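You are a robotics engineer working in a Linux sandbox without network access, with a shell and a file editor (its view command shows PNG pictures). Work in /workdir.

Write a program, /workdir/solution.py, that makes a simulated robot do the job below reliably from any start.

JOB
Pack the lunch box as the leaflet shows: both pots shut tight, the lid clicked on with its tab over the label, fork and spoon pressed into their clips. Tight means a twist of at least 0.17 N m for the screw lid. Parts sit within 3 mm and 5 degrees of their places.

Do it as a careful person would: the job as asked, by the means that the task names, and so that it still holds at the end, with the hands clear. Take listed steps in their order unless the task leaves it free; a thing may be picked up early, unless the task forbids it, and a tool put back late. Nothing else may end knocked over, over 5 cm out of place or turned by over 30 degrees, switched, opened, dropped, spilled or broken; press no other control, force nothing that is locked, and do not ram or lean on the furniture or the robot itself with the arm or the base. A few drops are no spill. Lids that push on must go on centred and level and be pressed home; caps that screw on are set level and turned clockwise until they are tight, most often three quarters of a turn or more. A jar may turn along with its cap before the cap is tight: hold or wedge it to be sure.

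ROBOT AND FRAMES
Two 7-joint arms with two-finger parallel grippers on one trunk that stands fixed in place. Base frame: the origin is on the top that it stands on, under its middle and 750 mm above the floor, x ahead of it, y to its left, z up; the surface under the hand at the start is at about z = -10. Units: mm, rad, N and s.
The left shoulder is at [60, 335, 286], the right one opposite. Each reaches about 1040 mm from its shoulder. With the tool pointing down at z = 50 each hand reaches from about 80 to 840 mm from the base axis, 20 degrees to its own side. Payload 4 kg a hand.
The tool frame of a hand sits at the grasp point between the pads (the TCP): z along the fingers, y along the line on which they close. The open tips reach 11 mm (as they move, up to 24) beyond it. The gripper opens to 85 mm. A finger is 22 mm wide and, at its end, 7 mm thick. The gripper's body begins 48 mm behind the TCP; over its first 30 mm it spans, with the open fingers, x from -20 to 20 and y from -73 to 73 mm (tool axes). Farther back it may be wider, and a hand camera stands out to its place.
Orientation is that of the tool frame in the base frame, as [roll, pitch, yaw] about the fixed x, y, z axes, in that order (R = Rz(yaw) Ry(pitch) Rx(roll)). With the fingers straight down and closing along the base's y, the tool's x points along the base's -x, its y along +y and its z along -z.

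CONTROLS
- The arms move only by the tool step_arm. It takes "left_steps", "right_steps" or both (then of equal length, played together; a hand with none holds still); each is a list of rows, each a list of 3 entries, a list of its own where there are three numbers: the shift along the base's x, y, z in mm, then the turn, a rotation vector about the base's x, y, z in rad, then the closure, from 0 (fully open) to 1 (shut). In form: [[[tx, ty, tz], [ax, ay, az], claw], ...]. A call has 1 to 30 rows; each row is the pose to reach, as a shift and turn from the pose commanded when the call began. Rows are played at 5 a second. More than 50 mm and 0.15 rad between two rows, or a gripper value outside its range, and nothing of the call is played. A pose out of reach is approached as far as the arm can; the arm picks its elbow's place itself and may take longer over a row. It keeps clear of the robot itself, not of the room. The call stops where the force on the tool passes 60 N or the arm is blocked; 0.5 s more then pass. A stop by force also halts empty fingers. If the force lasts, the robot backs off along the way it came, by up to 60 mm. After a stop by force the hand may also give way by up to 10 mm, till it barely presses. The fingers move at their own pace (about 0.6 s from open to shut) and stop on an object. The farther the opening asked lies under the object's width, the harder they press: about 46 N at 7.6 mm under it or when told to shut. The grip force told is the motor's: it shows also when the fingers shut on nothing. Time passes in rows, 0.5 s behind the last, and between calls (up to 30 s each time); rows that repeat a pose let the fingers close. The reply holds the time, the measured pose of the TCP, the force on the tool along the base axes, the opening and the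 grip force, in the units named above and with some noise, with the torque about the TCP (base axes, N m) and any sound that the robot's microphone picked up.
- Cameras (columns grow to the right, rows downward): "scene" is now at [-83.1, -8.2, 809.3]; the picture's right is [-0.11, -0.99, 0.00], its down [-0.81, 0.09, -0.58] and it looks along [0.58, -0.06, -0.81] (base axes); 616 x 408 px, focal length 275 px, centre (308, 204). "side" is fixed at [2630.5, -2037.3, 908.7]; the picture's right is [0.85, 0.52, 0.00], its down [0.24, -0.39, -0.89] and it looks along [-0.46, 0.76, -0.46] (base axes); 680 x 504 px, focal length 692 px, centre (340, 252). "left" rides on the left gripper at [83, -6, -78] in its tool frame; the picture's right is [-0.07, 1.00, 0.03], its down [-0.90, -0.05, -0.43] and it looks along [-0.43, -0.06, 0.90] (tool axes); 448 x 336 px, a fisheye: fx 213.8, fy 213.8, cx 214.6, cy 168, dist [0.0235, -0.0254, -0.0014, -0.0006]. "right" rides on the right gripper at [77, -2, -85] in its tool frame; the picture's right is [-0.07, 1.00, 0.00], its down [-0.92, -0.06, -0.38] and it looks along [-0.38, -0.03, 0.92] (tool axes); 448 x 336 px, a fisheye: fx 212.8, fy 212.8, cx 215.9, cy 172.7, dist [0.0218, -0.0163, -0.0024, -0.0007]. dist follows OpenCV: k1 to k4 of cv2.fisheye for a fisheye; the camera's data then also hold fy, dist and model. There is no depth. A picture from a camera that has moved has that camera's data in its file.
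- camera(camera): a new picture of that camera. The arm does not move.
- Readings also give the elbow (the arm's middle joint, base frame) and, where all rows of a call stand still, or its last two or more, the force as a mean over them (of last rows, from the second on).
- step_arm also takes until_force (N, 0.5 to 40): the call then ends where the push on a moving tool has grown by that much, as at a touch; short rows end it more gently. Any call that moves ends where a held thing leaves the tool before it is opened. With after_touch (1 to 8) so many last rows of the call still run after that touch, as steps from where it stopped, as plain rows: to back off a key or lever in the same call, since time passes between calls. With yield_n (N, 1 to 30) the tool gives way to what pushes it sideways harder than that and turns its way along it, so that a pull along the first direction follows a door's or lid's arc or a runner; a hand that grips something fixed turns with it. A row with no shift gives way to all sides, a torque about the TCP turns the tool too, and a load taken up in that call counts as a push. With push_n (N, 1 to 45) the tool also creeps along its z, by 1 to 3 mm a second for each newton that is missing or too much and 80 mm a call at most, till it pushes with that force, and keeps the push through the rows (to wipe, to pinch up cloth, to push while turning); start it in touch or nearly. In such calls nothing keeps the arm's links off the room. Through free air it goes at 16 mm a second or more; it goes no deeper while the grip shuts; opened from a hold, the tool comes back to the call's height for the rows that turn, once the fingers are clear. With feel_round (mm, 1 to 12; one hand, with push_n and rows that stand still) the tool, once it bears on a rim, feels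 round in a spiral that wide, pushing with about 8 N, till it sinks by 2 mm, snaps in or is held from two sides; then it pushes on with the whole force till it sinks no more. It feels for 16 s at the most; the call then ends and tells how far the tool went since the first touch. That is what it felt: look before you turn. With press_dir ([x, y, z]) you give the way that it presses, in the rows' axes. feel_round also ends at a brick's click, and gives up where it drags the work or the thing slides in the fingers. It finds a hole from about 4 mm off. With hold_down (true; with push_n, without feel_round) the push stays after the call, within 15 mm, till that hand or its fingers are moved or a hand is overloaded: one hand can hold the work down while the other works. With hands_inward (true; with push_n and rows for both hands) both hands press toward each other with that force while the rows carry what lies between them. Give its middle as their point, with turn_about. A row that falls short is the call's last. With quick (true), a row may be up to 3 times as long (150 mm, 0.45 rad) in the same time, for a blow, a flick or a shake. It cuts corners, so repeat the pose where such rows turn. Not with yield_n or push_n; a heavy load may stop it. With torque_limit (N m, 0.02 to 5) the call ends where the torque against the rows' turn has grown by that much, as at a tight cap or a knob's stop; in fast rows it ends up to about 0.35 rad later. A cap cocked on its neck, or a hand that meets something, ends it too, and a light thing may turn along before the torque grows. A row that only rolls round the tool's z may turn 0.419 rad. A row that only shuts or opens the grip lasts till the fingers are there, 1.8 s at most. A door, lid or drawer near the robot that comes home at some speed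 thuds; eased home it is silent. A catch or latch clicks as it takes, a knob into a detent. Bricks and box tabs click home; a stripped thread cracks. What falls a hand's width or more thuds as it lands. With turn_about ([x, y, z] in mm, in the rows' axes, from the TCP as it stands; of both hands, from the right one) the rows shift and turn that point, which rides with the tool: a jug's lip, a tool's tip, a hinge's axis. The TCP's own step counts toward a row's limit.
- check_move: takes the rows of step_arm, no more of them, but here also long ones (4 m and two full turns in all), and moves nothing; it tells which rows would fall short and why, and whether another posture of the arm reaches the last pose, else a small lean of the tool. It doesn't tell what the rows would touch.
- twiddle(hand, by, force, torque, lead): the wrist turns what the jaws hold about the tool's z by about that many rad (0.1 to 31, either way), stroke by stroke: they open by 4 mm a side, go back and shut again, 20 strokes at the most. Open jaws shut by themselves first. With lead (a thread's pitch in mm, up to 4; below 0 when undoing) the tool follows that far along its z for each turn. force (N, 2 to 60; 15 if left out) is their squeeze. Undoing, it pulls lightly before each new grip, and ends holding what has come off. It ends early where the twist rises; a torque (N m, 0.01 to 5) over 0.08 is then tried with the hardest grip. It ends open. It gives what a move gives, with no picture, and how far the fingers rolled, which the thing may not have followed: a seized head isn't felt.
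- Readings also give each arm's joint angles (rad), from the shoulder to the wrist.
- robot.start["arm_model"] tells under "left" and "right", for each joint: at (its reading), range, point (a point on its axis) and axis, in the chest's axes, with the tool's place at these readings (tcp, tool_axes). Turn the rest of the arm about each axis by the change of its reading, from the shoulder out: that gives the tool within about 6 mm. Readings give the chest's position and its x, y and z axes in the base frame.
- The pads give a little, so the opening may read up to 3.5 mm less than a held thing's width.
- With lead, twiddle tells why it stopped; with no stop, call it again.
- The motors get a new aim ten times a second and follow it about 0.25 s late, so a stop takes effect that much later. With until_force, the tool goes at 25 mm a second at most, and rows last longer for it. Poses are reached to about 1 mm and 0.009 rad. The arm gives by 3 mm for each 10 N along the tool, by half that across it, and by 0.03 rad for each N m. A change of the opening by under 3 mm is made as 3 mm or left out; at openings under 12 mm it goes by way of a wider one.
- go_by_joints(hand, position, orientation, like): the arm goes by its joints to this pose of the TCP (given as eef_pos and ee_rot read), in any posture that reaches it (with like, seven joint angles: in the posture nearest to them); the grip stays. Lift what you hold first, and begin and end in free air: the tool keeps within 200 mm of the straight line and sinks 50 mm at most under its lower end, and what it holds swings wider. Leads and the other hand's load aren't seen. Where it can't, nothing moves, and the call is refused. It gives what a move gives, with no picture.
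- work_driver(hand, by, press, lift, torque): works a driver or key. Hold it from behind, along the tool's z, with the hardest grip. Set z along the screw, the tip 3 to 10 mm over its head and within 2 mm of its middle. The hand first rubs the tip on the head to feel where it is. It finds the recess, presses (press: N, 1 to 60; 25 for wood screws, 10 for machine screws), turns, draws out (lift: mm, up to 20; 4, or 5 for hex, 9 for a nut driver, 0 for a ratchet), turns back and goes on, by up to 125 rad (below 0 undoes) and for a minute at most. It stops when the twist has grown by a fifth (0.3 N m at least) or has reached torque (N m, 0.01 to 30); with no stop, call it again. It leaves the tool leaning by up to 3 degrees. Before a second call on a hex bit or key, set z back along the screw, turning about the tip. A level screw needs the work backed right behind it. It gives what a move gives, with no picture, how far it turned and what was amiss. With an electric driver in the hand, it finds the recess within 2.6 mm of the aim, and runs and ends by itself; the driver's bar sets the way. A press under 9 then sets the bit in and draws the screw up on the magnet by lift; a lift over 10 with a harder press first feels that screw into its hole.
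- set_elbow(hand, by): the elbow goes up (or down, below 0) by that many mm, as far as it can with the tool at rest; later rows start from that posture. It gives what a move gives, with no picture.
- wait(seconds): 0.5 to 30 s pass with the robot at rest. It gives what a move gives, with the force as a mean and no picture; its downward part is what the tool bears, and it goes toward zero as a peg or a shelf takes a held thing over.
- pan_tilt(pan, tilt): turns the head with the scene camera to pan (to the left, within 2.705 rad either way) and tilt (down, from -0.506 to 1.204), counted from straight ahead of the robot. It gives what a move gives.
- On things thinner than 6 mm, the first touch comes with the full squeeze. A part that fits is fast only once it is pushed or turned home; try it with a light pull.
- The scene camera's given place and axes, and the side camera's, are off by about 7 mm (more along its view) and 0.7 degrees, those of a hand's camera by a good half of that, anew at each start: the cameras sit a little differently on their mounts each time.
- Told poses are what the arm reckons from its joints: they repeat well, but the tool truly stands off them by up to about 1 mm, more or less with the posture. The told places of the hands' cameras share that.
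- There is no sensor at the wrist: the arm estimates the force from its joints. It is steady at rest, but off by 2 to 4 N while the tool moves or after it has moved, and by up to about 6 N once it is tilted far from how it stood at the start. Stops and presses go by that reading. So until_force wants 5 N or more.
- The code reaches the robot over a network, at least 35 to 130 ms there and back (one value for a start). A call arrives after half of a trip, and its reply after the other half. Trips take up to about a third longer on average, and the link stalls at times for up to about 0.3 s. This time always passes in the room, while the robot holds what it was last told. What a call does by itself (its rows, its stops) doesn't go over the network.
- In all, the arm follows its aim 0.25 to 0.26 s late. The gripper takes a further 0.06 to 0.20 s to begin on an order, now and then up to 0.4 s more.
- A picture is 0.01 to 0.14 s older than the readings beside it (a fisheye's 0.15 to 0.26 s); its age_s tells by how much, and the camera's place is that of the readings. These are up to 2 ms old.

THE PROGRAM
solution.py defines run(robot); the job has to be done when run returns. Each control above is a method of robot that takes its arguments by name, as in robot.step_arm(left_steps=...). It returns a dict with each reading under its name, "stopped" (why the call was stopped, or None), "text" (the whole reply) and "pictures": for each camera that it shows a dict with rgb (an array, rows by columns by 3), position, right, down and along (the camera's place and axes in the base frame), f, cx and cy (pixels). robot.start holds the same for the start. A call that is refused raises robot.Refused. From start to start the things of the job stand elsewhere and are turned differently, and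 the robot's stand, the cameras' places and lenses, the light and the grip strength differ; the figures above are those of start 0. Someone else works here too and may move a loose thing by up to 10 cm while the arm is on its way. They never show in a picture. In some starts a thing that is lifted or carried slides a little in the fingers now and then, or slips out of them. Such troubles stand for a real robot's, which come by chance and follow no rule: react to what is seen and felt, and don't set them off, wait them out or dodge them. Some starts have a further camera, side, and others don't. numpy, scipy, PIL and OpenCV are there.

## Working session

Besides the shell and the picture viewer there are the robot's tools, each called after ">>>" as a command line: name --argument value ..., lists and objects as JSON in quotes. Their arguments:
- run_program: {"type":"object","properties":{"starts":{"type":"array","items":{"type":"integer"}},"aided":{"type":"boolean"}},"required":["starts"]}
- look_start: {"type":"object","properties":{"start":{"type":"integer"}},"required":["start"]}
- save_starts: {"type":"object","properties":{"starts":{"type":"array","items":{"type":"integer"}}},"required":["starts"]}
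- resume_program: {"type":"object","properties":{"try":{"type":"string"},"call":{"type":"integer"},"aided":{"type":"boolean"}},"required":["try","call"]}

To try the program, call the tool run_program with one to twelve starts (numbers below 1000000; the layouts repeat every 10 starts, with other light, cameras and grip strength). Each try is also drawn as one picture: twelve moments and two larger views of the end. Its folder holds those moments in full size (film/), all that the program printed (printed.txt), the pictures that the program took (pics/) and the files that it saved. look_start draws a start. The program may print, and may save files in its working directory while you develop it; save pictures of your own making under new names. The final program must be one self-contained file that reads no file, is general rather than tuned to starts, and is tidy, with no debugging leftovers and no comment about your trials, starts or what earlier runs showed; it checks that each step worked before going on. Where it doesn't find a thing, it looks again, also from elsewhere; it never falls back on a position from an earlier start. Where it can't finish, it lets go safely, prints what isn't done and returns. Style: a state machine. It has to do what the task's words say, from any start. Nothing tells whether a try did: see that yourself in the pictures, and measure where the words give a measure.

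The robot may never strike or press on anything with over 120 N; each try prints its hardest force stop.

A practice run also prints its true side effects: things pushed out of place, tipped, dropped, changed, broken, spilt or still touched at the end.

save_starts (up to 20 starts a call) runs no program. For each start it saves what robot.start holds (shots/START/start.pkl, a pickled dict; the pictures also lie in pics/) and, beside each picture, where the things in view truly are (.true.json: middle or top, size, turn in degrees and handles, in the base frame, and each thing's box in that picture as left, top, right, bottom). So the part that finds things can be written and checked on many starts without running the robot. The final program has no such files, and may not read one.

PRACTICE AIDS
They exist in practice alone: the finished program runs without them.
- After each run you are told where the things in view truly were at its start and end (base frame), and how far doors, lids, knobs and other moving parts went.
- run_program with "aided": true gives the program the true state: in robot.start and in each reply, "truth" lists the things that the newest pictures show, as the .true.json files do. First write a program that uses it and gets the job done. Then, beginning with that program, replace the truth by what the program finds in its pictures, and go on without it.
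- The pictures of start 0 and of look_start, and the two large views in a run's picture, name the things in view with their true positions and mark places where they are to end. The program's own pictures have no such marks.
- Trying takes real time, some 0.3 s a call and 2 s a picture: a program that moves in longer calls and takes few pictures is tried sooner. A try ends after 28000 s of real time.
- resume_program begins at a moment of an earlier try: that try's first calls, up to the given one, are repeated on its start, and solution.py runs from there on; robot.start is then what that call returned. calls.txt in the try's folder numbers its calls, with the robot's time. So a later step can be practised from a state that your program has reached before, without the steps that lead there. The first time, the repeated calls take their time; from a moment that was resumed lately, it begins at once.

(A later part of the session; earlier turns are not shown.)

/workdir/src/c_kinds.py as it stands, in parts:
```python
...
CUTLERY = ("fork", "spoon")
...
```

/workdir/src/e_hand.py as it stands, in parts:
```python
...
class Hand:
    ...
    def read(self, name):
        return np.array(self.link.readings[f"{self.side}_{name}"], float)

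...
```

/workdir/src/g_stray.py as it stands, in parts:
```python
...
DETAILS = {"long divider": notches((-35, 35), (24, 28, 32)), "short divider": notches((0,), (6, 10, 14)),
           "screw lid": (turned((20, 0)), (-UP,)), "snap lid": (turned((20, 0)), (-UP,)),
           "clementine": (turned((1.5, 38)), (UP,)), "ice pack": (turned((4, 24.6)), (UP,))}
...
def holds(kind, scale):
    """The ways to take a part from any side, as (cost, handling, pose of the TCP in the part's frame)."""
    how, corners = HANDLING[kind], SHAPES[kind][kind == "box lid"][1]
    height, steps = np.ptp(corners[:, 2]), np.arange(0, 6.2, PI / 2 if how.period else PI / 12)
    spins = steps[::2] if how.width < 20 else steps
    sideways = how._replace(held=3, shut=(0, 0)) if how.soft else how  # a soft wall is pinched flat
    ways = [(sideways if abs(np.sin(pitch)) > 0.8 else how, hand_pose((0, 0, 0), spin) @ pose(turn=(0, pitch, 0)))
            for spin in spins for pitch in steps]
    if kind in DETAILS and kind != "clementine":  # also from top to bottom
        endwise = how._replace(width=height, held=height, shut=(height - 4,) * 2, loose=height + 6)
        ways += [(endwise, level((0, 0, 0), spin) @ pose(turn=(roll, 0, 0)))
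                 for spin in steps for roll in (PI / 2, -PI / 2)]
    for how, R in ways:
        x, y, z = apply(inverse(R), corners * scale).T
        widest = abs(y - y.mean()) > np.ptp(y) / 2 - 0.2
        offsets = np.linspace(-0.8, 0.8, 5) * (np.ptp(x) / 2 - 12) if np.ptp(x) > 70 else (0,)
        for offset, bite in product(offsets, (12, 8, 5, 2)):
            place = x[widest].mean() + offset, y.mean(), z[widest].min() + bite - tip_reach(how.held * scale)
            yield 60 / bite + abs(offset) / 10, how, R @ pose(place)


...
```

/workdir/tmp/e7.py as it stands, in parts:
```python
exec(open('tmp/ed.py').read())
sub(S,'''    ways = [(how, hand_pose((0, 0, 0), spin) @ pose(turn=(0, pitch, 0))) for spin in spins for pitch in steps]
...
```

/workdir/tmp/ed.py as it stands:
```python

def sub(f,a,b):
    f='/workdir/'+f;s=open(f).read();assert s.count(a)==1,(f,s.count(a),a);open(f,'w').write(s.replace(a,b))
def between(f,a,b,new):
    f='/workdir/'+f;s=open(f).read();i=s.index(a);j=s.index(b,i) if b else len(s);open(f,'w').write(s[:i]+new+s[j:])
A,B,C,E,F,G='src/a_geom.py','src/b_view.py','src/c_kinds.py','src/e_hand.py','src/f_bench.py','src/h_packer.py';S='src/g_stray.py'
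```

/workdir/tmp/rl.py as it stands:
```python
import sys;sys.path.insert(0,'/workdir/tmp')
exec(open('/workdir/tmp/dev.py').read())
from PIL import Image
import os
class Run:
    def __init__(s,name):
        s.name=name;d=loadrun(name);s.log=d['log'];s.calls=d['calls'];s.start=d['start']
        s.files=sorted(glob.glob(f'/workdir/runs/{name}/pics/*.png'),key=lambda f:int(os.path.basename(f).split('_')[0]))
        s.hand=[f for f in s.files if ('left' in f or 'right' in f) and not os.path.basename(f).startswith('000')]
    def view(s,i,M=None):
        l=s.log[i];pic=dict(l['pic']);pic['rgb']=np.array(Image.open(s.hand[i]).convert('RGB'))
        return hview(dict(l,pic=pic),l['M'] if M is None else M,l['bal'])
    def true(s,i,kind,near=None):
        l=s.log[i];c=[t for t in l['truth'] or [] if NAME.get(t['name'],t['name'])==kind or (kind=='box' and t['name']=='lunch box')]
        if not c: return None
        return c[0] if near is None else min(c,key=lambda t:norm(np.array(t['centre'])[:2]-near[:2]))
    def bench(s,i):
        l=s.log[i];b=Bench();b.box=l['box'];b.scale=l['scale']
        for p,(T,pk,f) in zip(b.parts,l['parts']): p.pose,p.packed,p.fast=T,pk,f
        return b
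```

>>> run_program --starts '[210,211,212,213,214,215,216,217,218,219,220,221]'

```text
start 210: the program ran to its end; ended at 1441 s after 966 calls; force stops 0; side effects: none; picture: runs/042_start210/film.png
truly, at the start (base frame, mm): long divider middle [362.0, -115.0, 21.0], turned -71.0 degrees; short divider middle [607.0, -219.0, 21.0], turned 76.0 degrees; short divider middle [596.0, -10.0, 21.0], turned -85.0 degrees; dip pot middle [364.0, 30.0, 19.0], turned 94.0 degrees; raisin pot middle [422.0, 194.0, 19.0], turned -100.0 degrees; baking cup middle [517.0, 42.0, 13.0], turned 94.0 degrees; mini quiche middle [580.0, 109.0, 15.0], turned -102.0 degrees; baking cup middle [511.0, 125.0, 13.0], turned 94.0 degrees; mini quiche middle [368.0, 103.0, 15.0], turned -149.0 degrees; clementine middle [483.0, 206.0, 21.0], turned 29.0 degrees; ice pack middle [349.0, 205.0, 14.0], turned -12.0 degrees; snap lid middle [422.0, 49.0, 7.0], turned -153.0 degrees; screw lid middle [438.0, 110.0, 7.0], turned 60.0 degrees; lunch box lid middle [460.0, -374.0, 16.0], turned -86.0 degrees; lunch fork middle [574.0, -383.0, 13.0], turned -76.0 degrees; lunch spoon middle [628.0, -373.0, 13.0], turned 94.0 degrees
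truly, at the end (base frame, mm): long divider middle [488.0, -131.0, 24.0], turned -86.0 degrees; short divider middle [486.0, -96.0, 24.0], turned 4.0 degrees; short divider middle [490.0, -166.0, 24.0], turned -176.0 degrees; dip pot middle [456.0, -203.0, 23.0], turned 93.0 degrees; raisin pot middle [528.0, -199.0, 23.0], turned -65.0 degrees; baking cup middle [452.0, -134.0, 16.0], turned 104.0 degrees; mini quiche middle [524.0, -129.0, 21.0], turned 3.0 degrees; baking cup middle [524.0, -130.0, 16.0], turned 14.0 degrees; mini quiche middle [453.0, -134.0, 21.0], turned -59.0 degrees; clementine middle [446.0, -63.0, 25.0], turned -1.0 degrees; ice pack middle [520.0, -58.0, 18.0], turned -86.0 degrees; snap lid middle [456.0, -203.0, 38.0], turned -124.0 degrees; screw lid middle [528.0, -199.0, 38.0], turned -16.0 degrees; lunch box lid middle [492.0, -131.0, 60.0], turned 94.0 degrees; lunch fork middle [532.0, -130.0, 65.0], turned 94.0 degrees; lunch spoon middle [445.0, -136.0, 65.0], turned 93.0 degrees
[639] CARRY: the ice pack has slipped from the fingers
[966] The lunch box is packed.

start 211: the program ran to its end; ended at 1249 s after 840 calls; force stops 0; side effects: none; picture: runs/042_start211/film.png
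truly, at the start (base frame, mm): long divider middle [314.0, -135.0, 26.0], turned -54.0 degrees; short divider middle [583.0, -63.0, 26.0], turned -68.0 degrees; short divider middle [479.0, 80.0, 26.0], turned -54.0 degrees; dip pot middle [161.0, 144.0, 25.0], turned 31.0 degrees; raisin pot middle [184.0, 85.0, 25.0], turned 28.0 degrees; baking cup middle [370.0, 102.0, 18.0], turned 126.0 degrees; mini quiche middle [227.0, 186.0, 20.0], turned 112.0 degrees; baking cup middle [320.0, 171.0, 18.0], turned 126.0 degrees; mini quiche middle [270.0, 228.0, 20.0], turned 17.0 degrees; clementine middle [245.0, -6.0, 26.0], turned 142.0 degrees; ice pack middle [393.0, 197.0, 19.0], turned 163.0 degrees; snap lid middle [246.0, 125.0, 13.0], turned -72.0 degrees; screw lid middle [292.0, 52.0, 13.0], turned 145.0 degrees; lunch box lid middle [546.0, -304.0, 21.0], turned -69.0 degrees; lunch fork middle [640.0, -204.0, 18.0], turned 122.0 degrees; lunch spoon middle [687.0, -196.0, 18.0], turned 126.0 degrees
truly, at the end (base frame, mm): long divider middle [433.0, -66.0, 30.0], turned -54.0 degrees; short divider middle [454.0, -95.0, 30.0], turned -144.0 degrees; short divider middle [412.0, -38.0, 30.0], turned -144.0 degrees; dip pot middle [445.0, -145.0, 28.0], turned 32.0 degrees; raisin pot middle [505.0, -102.0, 28.0], turned -76.0 degrees; baking cup middle [404.0, -87.0, 21.0], turned 46.0 degrees; mini quiche middle [463.0, -45.0, 26.0], turned 127.0 degrees; baking cup middle [463.0, -45.0, 21.0], turned 116.0 degrees; mini quiche middle [403.0, -87.0, 26.0], turned 32.0 degrees; clementine middle [360.0, -30.0, 30.0], turned 37.0 degrees; ice pack middle [420.0, 15.0, 23.0], turned 127.0 degrees; snap lid middle [445.0, -145.0, 43.0], turned -147.0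 degrees; screw lid middle [505.0, -102.0, 43.0], turned -164.0 degrees; lunch box lid middle [437.0, -64.0, 66.0], turned 126.0 degrees; lunch fork middle [470.0, -42.0, 71.0], turned 126.0 degrees; lunch spoon middle [399.0, -94.0, 71.0], turned 126.0 degrees
[840] The lunch box is packed.

start 212: the program ran to its end; ended at 92 s after 48 calls; force stops 0; side effects: none; picture: runs/042_start212/film.png
truly, at the start (base frame, mm): long divider middle [94.0, 1375.0, 24.0], turned -71.0 degrees; short divider middle [356.0, 1302.0, 24.0], turned 114.0 degrees; short divider middle [341.0, 1479.0, 24.0], turned 118.0 degrees; dip pot middle [66.0, 1616.0, 22.0], turned -144.0 degrees; raisin pot middle [74.0, 1541.0, 22.0], turned -65.0 degrees; baking cup middle [256.0, 1552.0, 15.0], turned 95.0 degrees; mini quiche middle [329.0, 1630.0, 17.0], turned 3.0 degrees; baking cup middle [247.0, 1640.0, 15.0], turned 95.0 degrees; mini quiche middle [63.0, 1695.0, 17.0], turned -106.0 degrees; clementine middle [217.0, 1745.0, 24.0], turned -159.0 degrees; ice pack middle [148.0, 1730.0, 17.0], turned -60.0 degrees; snap lid middle [158.0, 1530.0, 10.0], turned 89.0 degrees; screw lid middle [155.0, 1618.0, 10.0], turned 136.0 degrees; lunch box lid middle [208.0, 1108.0, 19.0], turned -75.0 degrees; lunch fork middle [331.0, 1113.0, 16.0], turned 95.0 degrees; lunch spoon middle [365.0, 1120.0, 15.0], turned 88.0 degrees
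truly, at the end (base frame, mm): long divider middle [94.0, 1375.0, 24.0], turned -71.0 degrees; short divider middle [356.0, 1302.0, 24.0], turned 114.0 degrees; short divider middle [341.0, 1479.0, 24.0], turned 118.0 degrees; dip pot middle [66.0, 1616.0, 22.0], turned -144.0 degrees; raisin pot middle [74.0, 1541.0, 22.0], turned -65.0 degrees; baking cup middle [256.0, 1552.0, 15.0], turned 95.0 degrees; mini quiche middle [329.0, 1630.0, 17.0], turned 3.0 degrees; baking cup middle [247.0, 1640.0, 15.0], turned 95.0 degrees; mini quiche middle [63.0, 1695.0, 17.0], turned -106.0 degrees; clementine middle [217.0, 1745.0, 24.0], turned -159.0 degrees; ice pack middle [148.0, 1730.0, 17.0], turned -60.0 degrees; snap lid middle [158.0, 1530.0, 10.0], turned 89.0 degrees; screw lid middle [155.0, 1618.0, 10.0], turned 136.0 degrees; lunch box lid middle [208.0, 1108.0, 19.0], turned -75.0 degrees; lunch fork middle [331.0, 1113.0, 16.0], turned 95.0 degrees; lunch spoon middle [365.0, 1120.0, 15.0], turned 88.0 degrees
[8] FIND_BOX: the box is not in sight
[16] FIND_BOX: the box is not in sight
[24] FIND_BOX: the box is not in sight
[32] FIND_BOX: the box is not in sight
[40] FIND_BOX: the box is not in sight
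[48] FIND_BOX: the box is not in sight
[48] Not done: long divider, short divider, short divider, raisin pot, dip pot, screw lid, snap lid, baking cup, baking cup, quiche, quiche, ice pack, clementine, box lid, fork, spoon

start 213: the program ran to its end; ended at 1370 s after 899 calls; force stops 0; side effects: none; picture: runs/042_start213/film.png
truly, at the start (base frame, mm): long divider middle [348.0, -66.0, 23.0], turned -87.0 degrees; short divider middle [604.0, -157.0, 23.0], turned 109.0 degrees; short divider middle [592.0, 25.0, 23.0], turned 117.0 degrees; dip pot middle [433.0, 273.0, 21.0], turned 133.0 degrees; raisin pot middle [517.0, 298.0, 21.0], turned 26.0 degrees; baking cup middle [512.0, 119.0, 14.0], turned 93.0 degrees; mini quiche middle [360.0, 193.0, 16.0], turned -42.0 degrees; baking cup middle [508.0, 206.0, 14.0], turned 93.0 degrees; mini quiche middle [351.0, 127.0, 16.0], turned 63.0 degrees; clementine middle [349.0, 278.0, 23.0], turned 179.0 degrees; ice pack middle [586.0, 210.0, 16.0], turned 54.0 degrees; snap lid middle [444.0, 188.0, 9.0], turned -160.0 degrees; screw lid middle [414.0, 100.0, 9.0], turned -90.0 degrees; lunch box lid middle [436.0, -345.0, 18.0], turned -91.0 degrees; lunch fork middle [552.0, -339.0, 14.0], turned -95.0 degrees; lunch spoon middle [614.0, -332.0, 15.0], turned 84.0 degrees
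truly, at the end (base frame, mm): long divider middle [469.0, -60.0, 26.0], turned -87.0 degrees; short divider middle [471.0, -97.0, 26.0], turned -177.0 degrees; short divider middle [467.0, -23.0, 26.0], turned -177.0 degrees; dip pot middle [434.0, -136.0, 25.0], turned -166.0 degrees; raisin pot middle [511.0, -131.0, 25.0], turned -140.0 degrees; baking cup middle [429.0, -62.0, 18.0], turned 82.0 degrees; mini quiche middle [429.0, -61.0, 23.0], turned -147.0 degrees; baking cup middle [509.0, -58.0, 18.0], turned 59.0 degrees; mini quiche middle [509.0, -57.0, 23.0], turned 77.0 degrees; clementine middle [427.0, 14.0, 27.0], turned 165.0 degrees; ice pack middle [504.0, 16.0, 20.0], turned -87.0 degrees; snap lid middle [434.0, -136.0, 41.0], turned 169.0 degrees; screw lid middle [511.0, -131.0, 41.0], turned 166.0 degrees; lunch box lid middle [473.0, -59.0, 63.0], turned 93.0 degrees; lunch fork middle [515.0, -59.0, 70.0], turned 93.0 degrees; lunch spoon middle [424.0, -64.0, 70.0], turned 93.0 degrees
[899] The lunch box is packed.

start 214: the program ran to its end; ended at 1413 s after 928 calls; force stops 0; side effects: none; picture: runs/042_start214/film.png
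truly, at the start (base frame, mm): long divider middle [338.0, -110.0, 23.0], turned -79.0 degrees; short divider middle [590.0, -158.0, 23.0], turned 66.0 degrees; short divider middle [577.0, 19.0, 23.0], turned 78.0 degrees; dip pot middle [303.0, 221.0, 21.0], turned -1.0 degrees; raisin pot middle [316.0, 160.0, 21.0], turned 21.0 degrees; baking cup middle [491.0, 91.0, 14.0], turned 98.0 degrees; mini quiche middle [409.0, 247.0, 16.0], turned 137.0 degrees; baking cup middle [480.0, 175.0, 14.0], turned 98.0 degrees; mini quiche middle [469.0, 259.0, 16.0], turned 179.0 degrees; clementine middle [327.0, 92.0, 23.0], turned -62.0 degrees; ice pack middle [553.0, 169.0, 16.0], turned -121.0 degrees; snap lid middle [407.0, 176.0, 9.0], turned -25.0 degrees; screw lid middle [425.0, 70.0, 9.0], turned 131.0 degrees; lunch box lid middle [453.0, -332.0, 18.0], turned -87.0 degrees; lunch fork middle [572.0, -330.0, 15.0], turned -89.0 degrees; lunch spoon middle [629.0, -323.0, 15.0], turned 98.0 degrees
truly, at the end (base frame, mm): long divider middle [471.0, -82.0, 27.0], turned -83.0 degrees; short divider middle [475.0, -118.0, 27.0], turned 7.0 degrees; short divider middle [467.0, -47.0, 27.0], turned 6.0 degrees; dip pot middle [442.0, -158.0, 25.0], turned 73.0 degrees; raisin pot middle [515.0, -150.0, 25.0], turned -40.0 degrees; baking cup middle [434.0, -87.0, 18.0], turned -4.0 degrees; mini quiche middle [435.0, -88.0, 23.0], turned 107.0 degrees; baking cup middle [508.0, -78.0, 18.0], turned 175.0 degrees; mini quiche middle [508.0, -78.0, 23.0], turned 59.0 degrees; clementine middle [428.0, -15.0, 27.0], turned -168.0 degrees; ice pack middle [499.0, -8.0, 20.0], turned -84.0 degrees; snap lid middle [442.0, -158.0, 40.0], turned -116.0 degrees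; screw lid middle [515.0, -150.0, 40.0], turned 72.0 degrees; lunch box lid middle [475.0, -82.0, 62.0], turned 96.0 degrees; lunch fork middle [515.0, -79.0, 68.0], turned 96.0 degrees; lunch spoon middle [428.0, -89.0, 68.0], turned 96.0 degrees
[740] SEAT: the box lid stops 9 mm over its place
[928] The lunch box is packed.

start 215: the program ran to its end; ended at 1419 s after 940 calls; force stops 0; side effects: none; picture: runs/042_start215/film.png
truly, at the start (base frame, mm): long divider middle [327.0, -14.0, 25.0], turned -82.0 degrees; short divider middle [582.0, -90.0, 25.0], turned -59.0 degrees; short divider middle [570.0, 102.0, 25.0], turned -78.0 degrees; dip pot middle [424.0, 354.0, 23.0], turned 171.0 degrees; raisin pot middle [363.0, 317.0, 23.0], turned 3.0 degrees; baking cup middle [468.0, 180.0, 16.0], turned 98.0 degrees; mini quiche middle [300.0, 311.0, 18.0], turned 127.0 degrees; baking cup middle [456.0, 264.0, 16.0], turned 98.0 degrees; mini quiche middle [312.0, 137.0, 18.0], turned -159.0 degrees; clementine middle [308.0, 227.0, 25.0], turned -172.0 degrees; ice pack middle [529.0, 264.0, 18.0], turned 5.0 degrees; snap lid middle [382.0, 243.0, 11.0], turned 167.0 degrees; screw lid middle [403.0, 163.0, 11.0], turned -8.0 degrees; lunch box lid middle [439.0, -279.0, 20.0], turned -80.0 degrees; lunch fork middle [568.0, -249.0, 16.0], turned -70.0 degrees; lunch spoon middle [605.0, -246.0, 17.0], turned 102.0 degrees
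truly, at the end (base frame, mm): long divider middle [442.0, 1.0, 29.0], turned -83.0 degrees; short divider middle [447.0, -34.0, 29.0], turned 7.0 degrees; short divider middle [438.0, 37.0, 29.0], turned 8.0 degrees; dip pot middle [415.0, -75.0, 27.0], turned 140.0 degrees; raisin pot middle [490.0, -65.0, 27.0], turned -114.0 degrees; baking cup middle [405.0, -4.0, 20.0], turned 173.0 degrees; mini quiche middle [479.0, 7.0, 25.0], turned 112.0 degrees; baking cup middle [479.0, 7.0, 20.0], turned -26.0 degrees; mini quiche middle [406.0, -3.0, 25.0], turned -145.0 degrees; clementine middle [395.0, 68.0, 29.0], turned 172.0 degrees; ice pack middle [470.0, 77.0, 22.0], turned 96.0 degrees; snap lid middle [415.0, -75.0, 42.0], turned 61.0 degrees; screw lid middle [490.0, -65.0, 42.0], turned -9.0 degrees; lunch box lid middle [446.0, 1.0, 64.0], turned 97.0 degrees; lunch fork middle [487.0, 5.0, 70.0], turned 97.0 degrees; lunch spoon middle [399.0, -7.0, 70.0], turned 98.0 degrees
[940] The lunch box is packed.

start 216: the program ran to its end; ended at 1296 s after 851 calls; force stops 0; side effects: none; picture: runs/042_start216/film.png
truly, at the start (base frame, mm): long divider middle [342.0, -123.0, 21.0], turned -53.0 degrees; short divider middle [559.0, -59.0, 21.0], turned 116.0 degrees; short divider middle [480.0, 109.0, 21.0], turned -50.0 degrees; dip pot middle [229.0, 200.0, 19.0], turned -152.0 degrees; raisin pot middle [187.0, 75.0, 19.0], turned 43.0 degrees; baking cup middle [371.0, 108.0, 13.0], turned 127.0 degrees; mini quiche middle [165.0, 157.0, 15.0], turned -122.0 degrees; baking cup middle [321.0, 175.0, 13.0], turned 127.0 degrees; mini quiche middle [394.0, 210.0, 15.0], turned -152.0 degrees; clementine middle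 [239.0, -7.0, 21.0], turned -141.0 degrees; ice pack middle [266.0, 253.0, 14.0], turned -38.0 degrees; snap lid middle [272.0, 122.0, 8.0], turned -16.0 degrees; screw lid middle [303.0, 43.0, 8.0], turned 31.0 degrees; lunch box lid middle [564.0, -274.0, 16.0], turned 133.0 degrees; lunch fork middle [649.0, -208.0, 13.0], turned 127.0 degrees; lunch spoon middle [700.0, -176.0, 13.0], turned 124.0 degrees
truly, at the end (base frame, mm): long divider middle [435.0, -54.0, 25.0], turned -53.0 degrees; short divider middle [414.0, -26.0, 25.0], turned -143.0 degrees; short divider middle [455.0, -82.0, 25.0], turned 37.0 degrees; dip pot middle [447.0, -131.0, 23.0], turned 43.0 degrees; raisin pot middle [505.0, -87.0, 23.0], turned -13.0 degrees; baking cup middle [405.0, -76.0, 16.0], turned 160.0 degrees; mini quiche middle [404.0, -76.0, 21.0], turned 56.0 degrees; baking cup middle [463.0, -32.0, 16.0], turned -132.0 degrees; mini quiche middle [464.0, -31.0, 21.0], turned -123.0 degrees; clementine middle [363.0, -19.0, 25.0], turned -110.0 degrees; ice pack middle [420.0, 25.0, 18.0], turned -53.0 degrees; snap lid middle [447.0, -131.0, 38.0], turned -2.0 degrees; screw lid middle [505.0, -87.0, 38.0], turned -162.0 degrees; lunch box lid middle [438.0, -52.0, 60.0], turned 127.0 degrees; lunch fork middle [470.0, -29.0, 65.0], turned 127.0 degrees; lunch spoon middle [401.0, -82.0, 65.0], turned 127.0 degrees
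[851] The lunch box is packed.

start 217: the program ran to its end; ended at 1386 s after 875 calls; force stops 0; side effects: none; picture: runs/042_start217/film.png
truly, at the start (base frame, mm): long divider middle [332.0, -60.0, 25.0], turned -86.0 degrees; short divider middle [600.0, -119.0, 25.0], turned -73.0 degrees; short divider middle [584.0, 47.0, 25.0], turned -58.0 degrees; dip pot middle [354.0, 110.0, 24.0], turned 37.0 degrees; raisin pot middle [459.0, 330.0, 24.0], turned 132.0 degrees; baking cup middle [493.0, 146.0, 17.0], turned 96.0 degrees; mini quiche middle [571.0, 245.0, 19.0], turned -143.0 degrees; baking cup middle [484.0, 232.0, 17.0], turned 96.0 degrees; mini quiche middle [319.0, 308.0, 19.0], turned 173.0 degrees; clementine middle [319.0, 234.0, 26.0], turned -167.0 degrees; ice pack middle [397.0, 321.0, 18.0], turned 103.0 degrees; snap lid middle [428.0, 133.0, 11.0], turned 33.0 degrees; screw lid middle [418.0, 201.0, 11.0], turned 175.0 degrees; lunch box lid middle [445.0, -287.0, 20.0], turned 86.0 degrees; lunch fork middle [582.0, -279.0, 17.0], turned -83.0 degrees; lunch spoon middle [620.0, -280.0, 17.0], turned 96.0 degrees
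truly, at the end (base frame, mm): long divider middle [462.0, -33.0, 29.0], turned -84.0 degrees; short divider middle [466.0, -69.0, 29.0], turned -174.0 degrees; short divider middle [458.0, 4.0, 29.0], turned 6.0 degrees; dip pot middle [433.0, -110.0, 27.0], turned -52.0 degrees; raisin pot middle [507.0, -102.0, 27.0], turned 79.0 degrees; baking cup middle [425.0, -37.0, 20.0], turned 85.0 degrees; mini quiche middle [500.0, -30.0, 26.0], turned -84.0 degrees; baking cup middle [501.0, -30.0, 20.0], turned 62.0 degrees; mini quiche middle [426.0, -37.0, 26.0], turned 158.0 degrees; clementine middle [417.0, 36.0, 29.0], turned -92.0 degrees; ice pack middle [492.0, 43.0, 22.0], turned -83.0 degrees; snap lid middle [433.0, -110.0, 43.0], turned -56.0 degrees; screw lid middle [507.0, -102.0, 43.0], turned 87.0 degrees; lunch box lid middle [466.0, -32.0, 65.0], turned 96.0 degrees; lunch fork middle [507.0, -30.0, 71.0], turned 96.0 degrees; lunch spoon middle [418.0, -39.0, 71.0], turned 96.0 degrees
[875] The lunch box is packed.

start 218: the program ran to its end; ended at 1861 s after 1163 calls; force stops 0; side effects: none; picture: runs/042_start218/film.png
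truly, at the start (base frame, mm): long divider middle [322.0, -49.0, 26.0], turned 96.0 degrees; short divider middle [571.0, -62.0, 26.0], turned 111.0 degrees; short divider middle [560.0, 112.0, 26.0], turned -58.0 degrees; dip pot middle [309.0, 207.0, 24.0], turned -26.0 degrees; raisin pot middle [367.0, 339.0, 24.0], turned 178.0 degrees; baking cup middle [473.0, 166.0, 17.0], turned 98.0 degrees; mini quiche middle [306.0, 142.0, 19.0], turned 104.0 degrees; baking cup middle [461.0, 251.0, 17.0], turned 98.0 degrees; mini quiche middle [547.0, 263.0, 19.0], turned 153.0 degrees; clementine middle [316.0, 297.0, 26.0], turned 167.0 degrees; ice pack middle [445.0, 342.0, 19.0], turned -15.0 degrees; snap lid middle [409.0, 150.0, 12.0], turned -44.0 degrees; screw lid middle [372.0, 240.0, 12.0], turned -3.0 degrees; lunch box lid middle [437.0, -264.0, 21.0], turned -86.0 degrees; lunch fork middle [567.0, -257.0, 18.0], turned 98.0 degrees; lunch spoon middle [618.0, -266.0, 18.0], turned 112.0 degrees
truly, at the end (base frame, mm): long divider middle [452.0, -14.0, 30.0], turned 98.0 degrees; short divider middle [457.0, -49.0, 30.0], turned 8.0 degrees; short divider middle [448.0, 22.0, 30.0], turned 8.0 degrees; dip pot middle [425.0, -90.0, 28.0], turned -41.0 degrees; raisin pot middle [499.0, -80.0, 28.0], turned -70.0 degrees; baking cup middle [416.0, -19.0, 21.0], turned 172.0 degrees; mini quiche middle [416.0, -19.0, 26.0], turned 44.0 degrees; baking cup middle [489.0, -9.0, 21.0], turned 64.0 degrees; mini quiche middle [488.0, -9.0, 26.0], turned 32.0 degrees; clementine middle [404.0, 52.0, 30.0], turned 170.0 degrees; ice pack middle [479.0, 63.0, 23.0], turned -83.0 degrees; snap lid middle [425.0, -90.0, 43.0], turned -45.0 degrees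; screw lid middle [499.0, -80.0, 43.0], turned 1.0 degrees; lunch box lid middle [456.0, -13.0, 66.0], turned 98.0 degrees; lunch fork middle [497.0, -9.0, 72.0], turned 98.0 degrees; lunch spoon middle [388.0, -38.0, 69.0], turned 165.0 degrees
[149] SEAT: the short divider stops 20 mm over its place
[231] CARRY: the short divider has slipped from the fingers
[1025] CARRY: the spoon has slipped from the fingers
[1092] RETRIEVE: there is no way to take the spoon as it lies
[1127] RETRIEVE: there is no way to take the spoon as it lies
[1161] RETRIEVE: there is no way to take the spoon as it lies
[1163] Not done: spoon

start 219: the program ran to its end; ended at 1278 s after 840 calls; force stops 0; side effects: none; picture: runs/042_start219/film.png
truly, at the start (base frame, mm): long divider middle [323.0, -18.0, 27.0], turned -102.0 degrees; short divider middle [531.0, -156.0, 27.0], turned 50.0 degrees; short divider middle [574.0, -2.0, 27.0], turned 83.0 degrees; dip pot middle [373.0, 119.0, 26.0], turned -29.0 degrees; raisin pot middle [479.0, 296.0, 26.0], turned 83.0 degrees; baking cup middle [516.0, 101.0, 19.0], turned 78.0 degrees; mini quiche middle [383.0, 201.0, 21.0], turned -67.0 degrees; baking cup middle [533.0, 182.0, 19.0], turned 78.0 degrees; mini quiche middle [535.0, 254.0, 21.0], turned 73.0 degrees; clementine middle [407.0, 280.0, 28.0], turned 75.0 degrees; ice pack middle [599.0, 153.0, 20.0], turned 165.0 degrees; snap lid middle [469.0, 206.0, 14.0], turned 100.0 degrees; screw lid middle [442.0, 98.0, 14.0], turned 104.0 degrees; lunch box lid middle [343.0, -280.0, 22.0], turned -112.0 degrees; lunch fork middle [457.0, -317.0, 19.0], turned -102.0 degrees; lunch spoon middle [507.0, -314.0, 20.0], turned 69.0 degrees
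truly, at the end (base frame, mm): long divider middle [435.0, -54.0, 31.0], turned -102.0 degrees; short divider middle [442.0, -20.0, 31.0], turned -13.0 degrees; dip pot middle [383.0, -115.0, 29.0], turned -59.0 degrees; raisin pot middle [454.0, -131.0, 29.0], turned -169.0 degrees; baking cup middle [398.0, -45.0, 23.0], turned 133.0 degrees; mini quiche middle [398.0, -46.0, 28.0], turned -7.0 degrees; baking cup middle [470.0, -61.0, 23.0], turned 67.0 degrees; mini quiche middle [469.0, -62.0, 28.0], turned -63.0 degrees; clementine middle [414.0, 23.0, 31.0], turned 120.0 degrees; ice pack middle [485.0, 6.0, 24.0], turned 77.0 degrees; snap lid middle [383.0, -115.0, 44.0], turned 56.0 degrees; screw lid middle [454.0, -131.0, 44.0], turned -1.0 degrees; lunch box lid middle [438.0, -54.0, 66.0], turned 77.0 degrees; lunch fork middle [477.0, -64.0, 72.0], turned 77.0 degrees; lunch spoon middle [392.0, -46.0, 72.0], turned 78.0 degrees
[840] The lunch box is packed.

start 220: the program ran to its end; ended at 1685 s after 1114 calls; force stops 0; side effects: none; picture: runs/042_start220/film.png
truly, at the start (base frame, mm): long divider middle [362.0, -115.0, 21.0], turned -71.0 degrees; short divider middle [607.0, -219.0, 21.0], turned 76.0 degrees; short divider middle [596.0, -10.0, 21.0], turned -85.0 degrees; dip pot middle [364.0, 30.0, 19.0], turned 94.0 degrees; raisin pot middle [422.0, 194.0, 19.0], turned -100.0 degrees; baking cup middle [517.0, 42.0, 13.0], turned 94.0 degrees; mini quiche middle [580.0, 109.0, 15.0], turned -102.0 degrees; baking cup middle [511.0, 125.0, 13.0], turned 94.0 degrees; mini quiche middle [368.0, 103.0, 15.0], turned -149.0 degrees; clementine middle [483.0, 206.0, 21.0], turned 29.0 degrees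; ice pack middle [349.0, 205.0, 14.0], turned -12.0 degrees; snap lid middle [422.0, 49.0, 7.0], turned -153.0 degrees; screw lid middle [438.0, 110.0, 7.0], turned 60.0 degrees; lunch box lid middle [460.0, -374.0, 16.0], turned -86.0 degrees; lunch fork middle [574.0, -383.0, 13.0], turned -76.0 degrees; lunch spoon middle [628.0, -373.0, 13.0], turned 94.0 degrees
truly, at the end (base frame, mm): long divider middle [489.0, -129.0, 24.0], turned -86.0 degrees; short divider middle [487.0, -94.0, 24.0], turned 4.0 degrees; short divider middle [491.0, -164.0, 24.0], turned -176.0 degrees; dip pot middle [457.0, -202.0, 23.0], turned 94.0 degrees; raisin pot middle [529.0, -196.0, 23.0], turned -62.0 degrees; baking cup middle [452.0, -131.0, 16.0], turned 102.0 degrees; mini quiche middle [527.0, -126.0, 21.0], turned -29.0 degrees; baking cup middle [527.0, -127.0, 16.0], turned -166.0 degrees; mini quiche middle [453.0, -130.0, 21.0], turned 121.0 degrees; clementine middle [448.0, -61.0, 25.0], turned -1.0 degrees; ice pack middle [521.0, -55.0, 18.0], turned 93.0 degrees; snap lid middle [457.0, -202.0, 38.0], turned -123.0 degrees; screw lid middle [529.0, -196.0, 38.0], turned -104.0 degrees; lunch box lid middle [492.0, -128.0, 60.0], turned 94.0 degrees; lunch fork middle [532.0, -127.0, 65.0], turned 94.0 degrees; lunch spoon middle [445.0, -134.0, 65.0], turned 94.0 degrees
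[391] NUDGE: the screw lid is not where it was put
[767] CARRY: the ice pack has slipped from the fingers
[821] CARRY: the ice pack has slipped from the fingers
[1114] The lunch box is packed.

start 221: the program ran to its end; ended at 1250 s after 870 calls; force stops 0; side effects: none; picture: runs/042_start221/film.png
truly, at the start (base frame, mm): long divider middle [314.0, -135.0, 26.0], turned -54.0 degrees; short divider middle [583.0, -63.0, 26.0], turned -68.0 degrees; short divider middle [479.0, 80.0, 26.0], turned -54.0 degrees; dip pot middle [161.0, 144.0, 25.0], turned 31.0 degrees; raisin pot middle [184.0, 85.0, 25.0], turned 28.0 degrees; baking cup middle [370.0, 102.0, 18.0], turned 126.0 degrees; mini quiche middle [227.0, 186.0, 20.0], turned 112.0 degrees; baking cup middle [320.0, 171.0, 18.0], turned 126.0 degrees; mini quiche middle [270.0, 228.0, 20.0], turned 17.0 degrees; clementine middle [245.0, -6.0, 26.0], turned 142.0 degrees; ice pack middle [393.0, 197.0, 19.0], turned 163.0 degrees; snap lid middle [246.0, 125.0, 13.0], turned -72.0 degrees; screw lid middle [292.0, 52.0, 13.0], turned 145.0 degrees; lunch box lid middle [546.0, -304.0, 21.0], turned -69.0 degrees; lunch fork middle [640.0, -204.0, 18.0], turned 122.0 degrees; lunch spoon middle [687.0, -196.0, 18.0], turned 126.0 degrees
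truly, at the end (base frame, mm): long divider middle [432.0, -66.0, 30.0], turned -54.0 degrees; short divider middle [410.0, -38.0, 30.0], turned -144.0 degrees; short divider middle [452.0, -95.0, 30.0], turned 36.0 degrees; dip pot middle [444.0, -145.0, 28.0], turned -149.0 degrees; raisin pot middle [503.0, -103.0, 28.0], turned -76.0 degrees; baking cup middle [401.0, -87.0, 21.0], turned 46.0 degrees; mini quiche middle [461.0, -43.0, 26.0], turned -144.0 degrees; baking cup middle [462.0, -44.0, 21.0], turned -154.0 degrees; mini quiche middle [400.0, -87.0, 26.0], turned 122.0 degrees; clementine middle [359.0, -28.0, 30.0], turned -143.0 degrees; ice pack middle [418.0, 14.0, 23.0], turned 127.0 degrees; snap lid middle [444.0, -145.0, 43.0], turned -57.0 degrees; screw lid middle [503.0, -103.0, 43.0], turned 106.0 degrees; lunch box lid middle [435.0, -63.0, 66.0], turned 126.0 degrees; lunch fork middle [468.0, -41.0, 71.0], turned 126.0 degrees; lunch spoon middle [397.0, -93.0, 71.0], turned 126.0 degrees
[870] The lunch box is packed.
```

View /workdir/runs/042_start212/film.png

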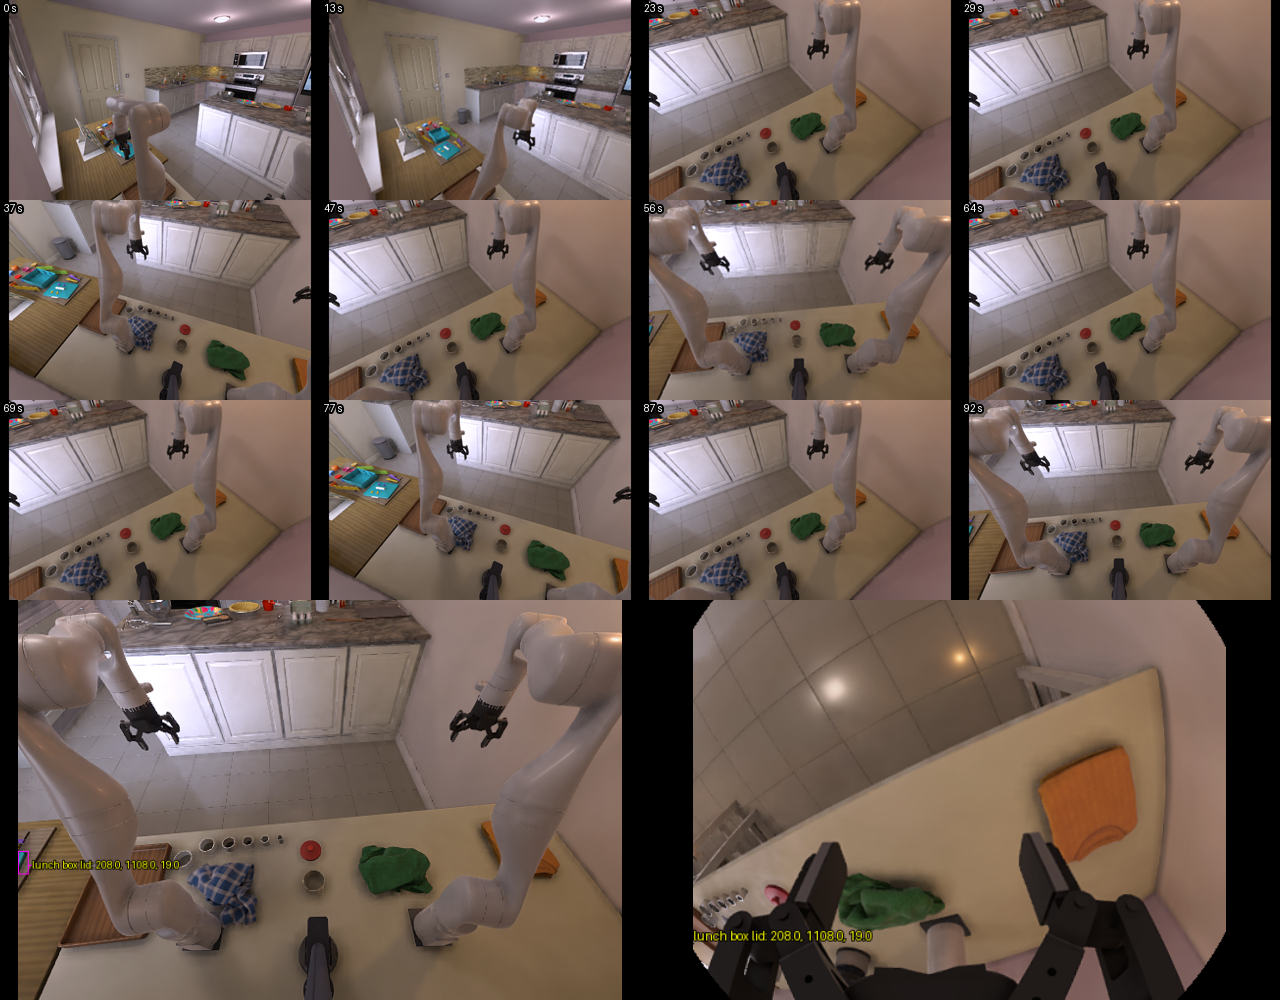

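```bash
cd /workdir && tail -32 runs/042_start218/trace.txt | cut -c1-200; cat tmp/show.py; grep -n "check" runs/042_start219/trace.txt | tail -7 | cut -c1-150
```

```text
 972 1508.4 carry right m 95 89 94 94
 981 1517.6    met at 2.3 [0. 0.]
 983 1519.3 seat -> RELEASE d [-0.02  0.1   1.26] push 7.5 w 1.1 yaw -0
 992 1532.4 check right m 90 84 sho[-0.2 -1.5]0.1 sho[ 0.3 -3.9]0.2 bak[-1.   1.4] qui[ 0.6 -1.1] qui[ 1.8 -0.4] box[-0.4 -0.1]-0.0 for[0.4 0.2]0.3 
 992 1532.4 == PRESS fork
1002 1547.6    !  heard: snap
1002 1547.6    excess -0.30 push 14.6 [ 0.02 -0.2   0.12]
1003 1549.2 press right m 78 81 78 6 78 90 88
1008 1558.3 check right m 91 88 sho[-0.2 -1.5]0.1 sho[ 0.3 -3.9]0.2 bak[-1.   1.4] qui[ 0.6 -1.1] qui[ 1.8 -0.4] box[-0.4 -0.1]-0.0 for[-0.3 -0.1]0.2 
1008 1558.3 == LOCATE spoon
1013 1566.8 locate right m 85 18 86  gap 85.2 0.0 w 1.9
1021 1575.8 grasp right m 97  gap 11.6 36.8 w 1.9
1023 1581.4    ! stopped in row 12 (right hand): the held thing left the tool; the commanded pose is now the measured one 
1025 1582.2    in hand SLID 0.99 [-0.2  0.2 -3.2  0.   2.3  0.4] 0.00 [-5.2 -1.4 -3.8  0.   1.4 -0.3]  gap 0.0
1025 1582.2 >>> CARRY: the spoon has slipped from the fingers
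1025 1582.2 recover right 
1043 1617.2 take_stock [('spoon', '')]
1043 1617.2 == SEARCH spoon
1092 1711.6 search right m 19 45 34 34 46 32 36 0 0 0 0 0 0
1092 1711.6 >>> RETRIEVE: there is no way to take the spoon as it lies
1092 1711.6 recover right 
1111 1750.9 take_stock [('spoon', '')]
1111 1750.9 == SEARCH spoon
1127 1782.2 search left m 17 68 49 49 49 50 50
1127 1782.2 >>> RETRIEVE: there is no way to take the spoon as it lies
1127 1782.2 recover left 
1145 1817.1 take_stock [('spoon', '')]
1145 1817.1 == SEARCH spoon
1161 1850.6 search right m 19 52 52 47 50 73 52
1161 1850.6 >>> RETRIEVE: there is no way to take the spoon as it lies
1163 1861.0 >>> Not done: spoon
1163 1861.0 finish right 
exec(open('/workdir/tmp/rl.py').read())
ims=[]
for a in sys.argv[1:]:
    name,ns=a.split(':');R=Run(name)
    for n in ns.split(','):
        i=max(j for j,l in enumerate(R.log) if l['n']<=int(n));ims.append(draw(R.view(i),[],full=True,size=448))
mont(ims,3)
136: 672 1024.9 check left m 93 89 81 81 81 71 71 70 73 73 78 88 90 sho[-0.2  2.7]-0.0 sho[0.3 2.3]-0.0 dip[ 0.1 -1.6] cle[ 0.5 -0.2] 
144: 710 1082.6 check left m 94 sho[-0.2  2.7]-0.0 sho[0.3 2.3]-0.0 dip[ 0.1 -1.6] box[-0.1  0. ]-0.0 
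149: 728 1112.8 check right m 94 sho[-0.2  2.7]-0.0 sho[0.3 2.3]-0.0 dip[ 0.1 -1.6] box[-0.1  0. ]-0.0 
157: 765 1160.4 check right m 92 83 sho[-0.2  2.7]-0.0 sho[0.3 2.3]-0.0 dip[ 0.1 -1.6] box[-0.1  0. ]-0.0 for[ 0. -0.]0.0 
162: 782 1188.6 check right m 91 84 sho[-0.2  2.7]-0.0 sho[0.3 2.3]-0.0 dip[ 0.1 -1.6] box[-0.1  0. ]-0.0 for[ 0.  -0.1]0.1 
170: 822 1240.3 check right m 89 83 65 65 62 sho[-0.2  2.7]-0.0 sho[0.3 2.3]-0.0 dip[ 0.1 -1.6] box[-0.1  0. ]-0.0 spo[0.4 0.6]0.0 
175: 839 1272.4 check left m 86 89 66 66 68 sho[-0.2  2.7]-0.0 sho[0.3 2.3]-0.0 dip[ 0.1 -1.6] box[-0.1  0. ]-0.0 spo[0.2 0.4]0.4 
```

```bash
cd /workdir && python3 tmp/show.py 042_start218:1025,1113,1115,1117,1119,1149; cat tmp/rl.py
```

```text
import sys;sys.path.insert(0,'/workdir/tmp')
exec(open('/workdir/tmp/dev.py').read())
from PIL import Image
import os
class Run:
    def __init__(s,name):
        s.name=name;d=loadrun(name);s.log=d['log'];s.calls=d['calls'];s.start=d['start']
        s.files=sorted(glob.glob(f'/workdir/runs/{name}/pics/*.png'),key=lambda f:int(os.path.basename(f).split('_')[0]))
        s.hand=[f for f in s.files if ('left' in f or 'right' in f) and not os.path.basename(f).startswith('000')]
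    def view(s,i,M=None):
        l=s.log[i];pic=dict(l['pic']);pic['rgb']=np.array(Image.open(s.hand[i]).convert('RGB'))
        return hview(dict(l,pic=pic),l['M'] if M is None else M,l['bal'])
    def true(s,i,kind,near=None):
        l=s.log[i];c=[t for t in l['truth'] or [] if NAME.get(t['name'],t['name'])==kind or (kind=='box' and t['name']=='lunch box')]
        if not c: return None
        return c[0] if near is None else min(c,key=lambda t:norm(np.array(t['centre'])[:2]-near[:2]))
    def bench(s,i):
        l=s.log[i];b=Bench();b.box=l['box'];b.scale=l['scale']
        for p,(T,pk,f) in zip(b.parts,l['parts']): p.pose,p.packed,p.fast=T,pk,f
        return b
```

View /workdir/tmp/m.png

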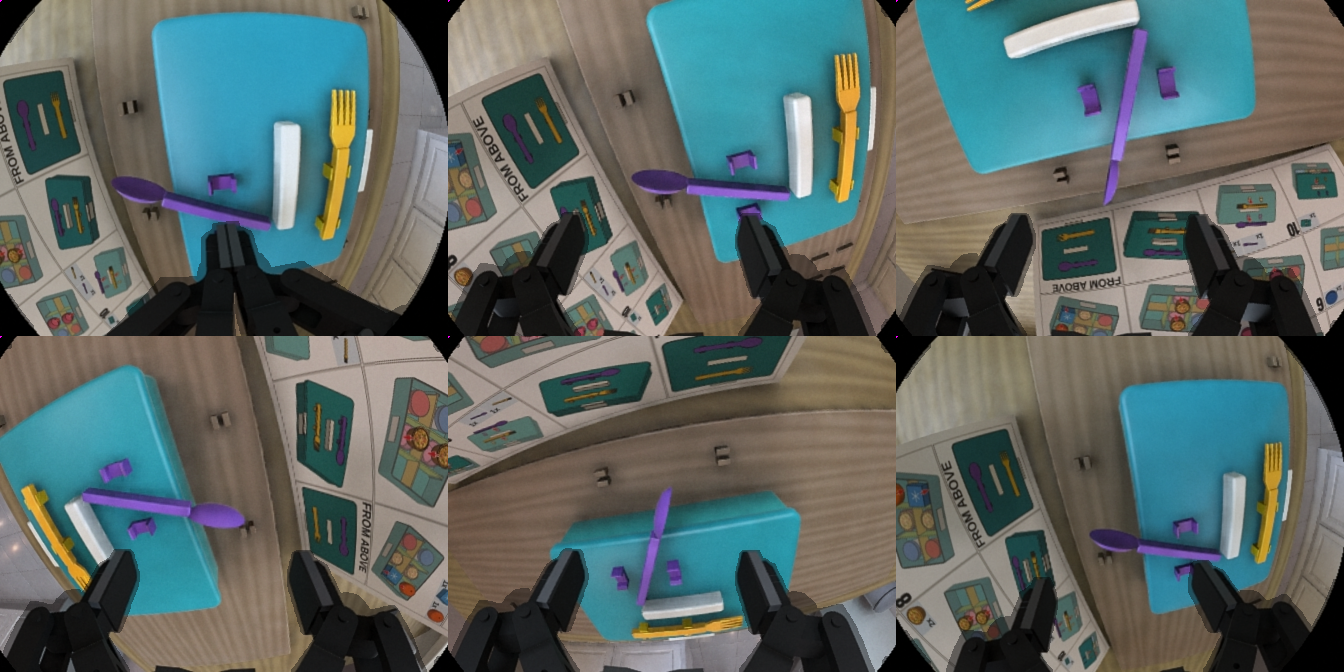

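```bash
cd /workdir && python3 - <<'E'
exec(open('tmp/ed.py').read())
sub(S,"""if kind in DETAILS and kind != "clementine":  # also""","""if kind in (*DETAILS, *CUTLERY) and kind != "clementine":  # also""")
E
cat tmp/mkresume.py; python3 tmp/mkresume.py 042_start218 1025; ./build.sh exp/log.py exp/resume.py; cat exp/drops3.py; cat exp/only.py
```

```text
# mkresume.py RUN CALL -> exp/resume.py ; goes on with TAKE_STOCK from the first logged picture after CALL
exec(open('/workdir/tmp/rl.py').read())
import base64,zlib
R=Run(sys.argv[1]);n=int(sys.argv[2]);l=next(l for l in R.log if l['n']>n)
first=next(x for x in R.log if x['state']=='locate')
hands={s:[(x['M'],x['bal']) for x in R.log if x['side']==s][-1] for s in('left','right')}
st=pickle.load(open('/workdir/shots/0/start.pkl','rb'))
D=dict(box=l['box'],scale=l['scale'],parts=l['parts'],part=l['part'],first=(first['box'],first['parts']),hands=hands,model=st['arm_model'])
open('/workdir/exp/resume.py','w').write('''
import base64
D=pickle.loads(zlib.decompress(base64.b64decode(%r)))
_li=Link.__init__
def li(self,robot): _li(self,robot);self.readings.setdefault('arm_model',D['model'])
Link.__init__=li
def find_box(self):
    b=self.bench;b.scale=D['scale'];b.box=D['first'][0]
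    for p,(T,k,f) in zip(b.parts,D['first'][1]): p.pose=T
    b.mark_places();b.box=D['box']
    for p,(T,k,f) in zip(b.parts,D['parts']): p.pose,p.packed,p.fast=T,k,f
    for h in self.hands: h.mount_error,h.balance=D['hands'][h.side]
    self.hand=min(self.hands,key=lambda h:h.tcp[2,3])
    self.part=b.parts[D['part']];self.part.astray=not self.part.packed;self.part.tries=1;self.ready=True;self.looks=1
    return State.TAKE_STOCK
Packer.find_box=find_box
_ch=Packer.choose
def choose(self):
    s=_ch(self)
    return State.FINISH if self.bench.parts.index(self.part)>D['part'] and not self.part.astray else s
Packer.choose=choose
_tu=Bench.turn_up
def turn_up(self,p,T):
    _tu(self,p,T);C=apply(T,middle_of(p.kind)*self.scale)
    note('@ found',p.kind,apply(inverse(self.box),C).round(),'axis',(self.box[:3,:3].T@T[:3,2]).round(1),versus(p.kind,T,self.box),'astray'*int(p.astray))
Bench.turn_up=turn_up
'''%base64.b64encode(zlib.compress(pickle.dumps(D))))
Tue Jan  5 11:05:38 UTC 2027

# recovery test: drop chosen parts once, then let the program go on
_carry=Packer.carry;DROPPED=set()
def carry(self):
    b=self.bench;p=self.part;h=self.hand;k=b.parts.index(p);seed=int(abs(b.first_place[0,3])*1000);rng=np.random.default_rng(seed+k)
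    if k not in DROPPED and ((k+seed)%EVERY==0 if EVERY else k in WHICH[seed%len(WHICH)]):
        DROPPED.add(k);self.state='drop'
        height=b.skyline+10+h.tcp[2,3]-(h.tcp@self.held)[2,3]
        over=at_height(self.best_target(h,inverse(self.held),b.goal(p))[1],height)
        h.go(at_height(h.tcp,height),pace=14);top=h.tcp
        if TILT and k<13:
            h.go(hand_pose(top[:3,3]*(.6,.6,1)+b.beside(210,0)*(.4,.4,0)+(0,0,25),h.bearing(top[:3,3]))@pose(turn=(rng.choice([-1,1])*.6,0,0) if p.how.width<20 else (0,0,0)));p.how.width>20 and h.line(difference(h.tcp,h.tcp@pose(turn=(0,0,h.sign*1.2))),9);p.how.width>20 and h.line(difference(h.tcp,h.tcp@pose(turn=(0,1.3+.45*('lid' in p.kind),0)))+(0,0,40*('lid' in p.kind),0,0,0),13);over=pose((over-top)[:3,3])@h.tcp
        poses=h.path([over],30);o=h.tcp;n=max(1,int(len(poses)*rng.uniform(*(WHERE if k<13 else (.3,.9)))))
        rows=[[list(map(float,s[:3])),list(map(float,s[3:])),float(1-(h.asked if i<n else min(self.openings()[0]+14,85))/85)] for i,s in enumerate([difference(o,T) for T in poses[:n]+[poses[n-1]]*3])]
        self.link.call('step_arm',**{h.side+'_steps':rows[:30]});h.set_gap(h.asked);h.go(hand_pose(h.tcp[:3,3],yaw_of(h.tcp)));note('@ dropped',p.kind)
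    return _carry(self)
Packer.carry=carry
_turn_up=Bench.turn_up
def turn_up(self,p,T):
    _turn_up(self,p,T);C=T@pose(middle_of(p.kind)*self.scale)
    c=[t for l in LOG[-8:] for t in l['truth'] or [] if NAME.get(t['name'],t['name'])==p.kind]
    t=c and min(c,key=lambda t:norm(C[:3,3]-t['centre']))
    note('@ found',p.kind,apply(inverse(self.box),C[:3,3]).round(),'tilt %d'%np.degrees(tilt_of(T)),t and ('true %d e%.0f'%(t['tilt'],norm(C[:3,3]-t['centre']))),'astray'*p.astray,'packed'*bool(p.packed))
Bench.turn_up=turn_up
_plan=Packer.plan_retrieval
def plan(self):
    r=_plan(self);note('@ plan',r[0].side,'w',r[1].width,'lean %d askew %d'%(np.degrees(PI-tilt_of(self.part.pose@r[2])),np.degrees(PI-tilt_of(r[2]))));return r
Packer.plan_retrieval=plan
Packer.MOST_TROUBLES=14
_print=lambda *a:None
EVERY=0;WHICH=[(3,6,7,11,13),(4,5,9,12,14)];TILT=1;WHERE=(0,.01)

ONLY=[0,1,2,11,7,9,12,4]
_leaflet=leaflet
def leaflet():
    L=_leaflet();return [L[k] for k in ONLY]+[p for k,p in enumerate(L) if k not in ONLY]
_choose=Packer.choose
def choose(self):
    s=_choose(self)
    return State.FINISH if self.part and self.bench.parts.index(self.part)>=len(ONLY) else s
Packer.choose=choose
```

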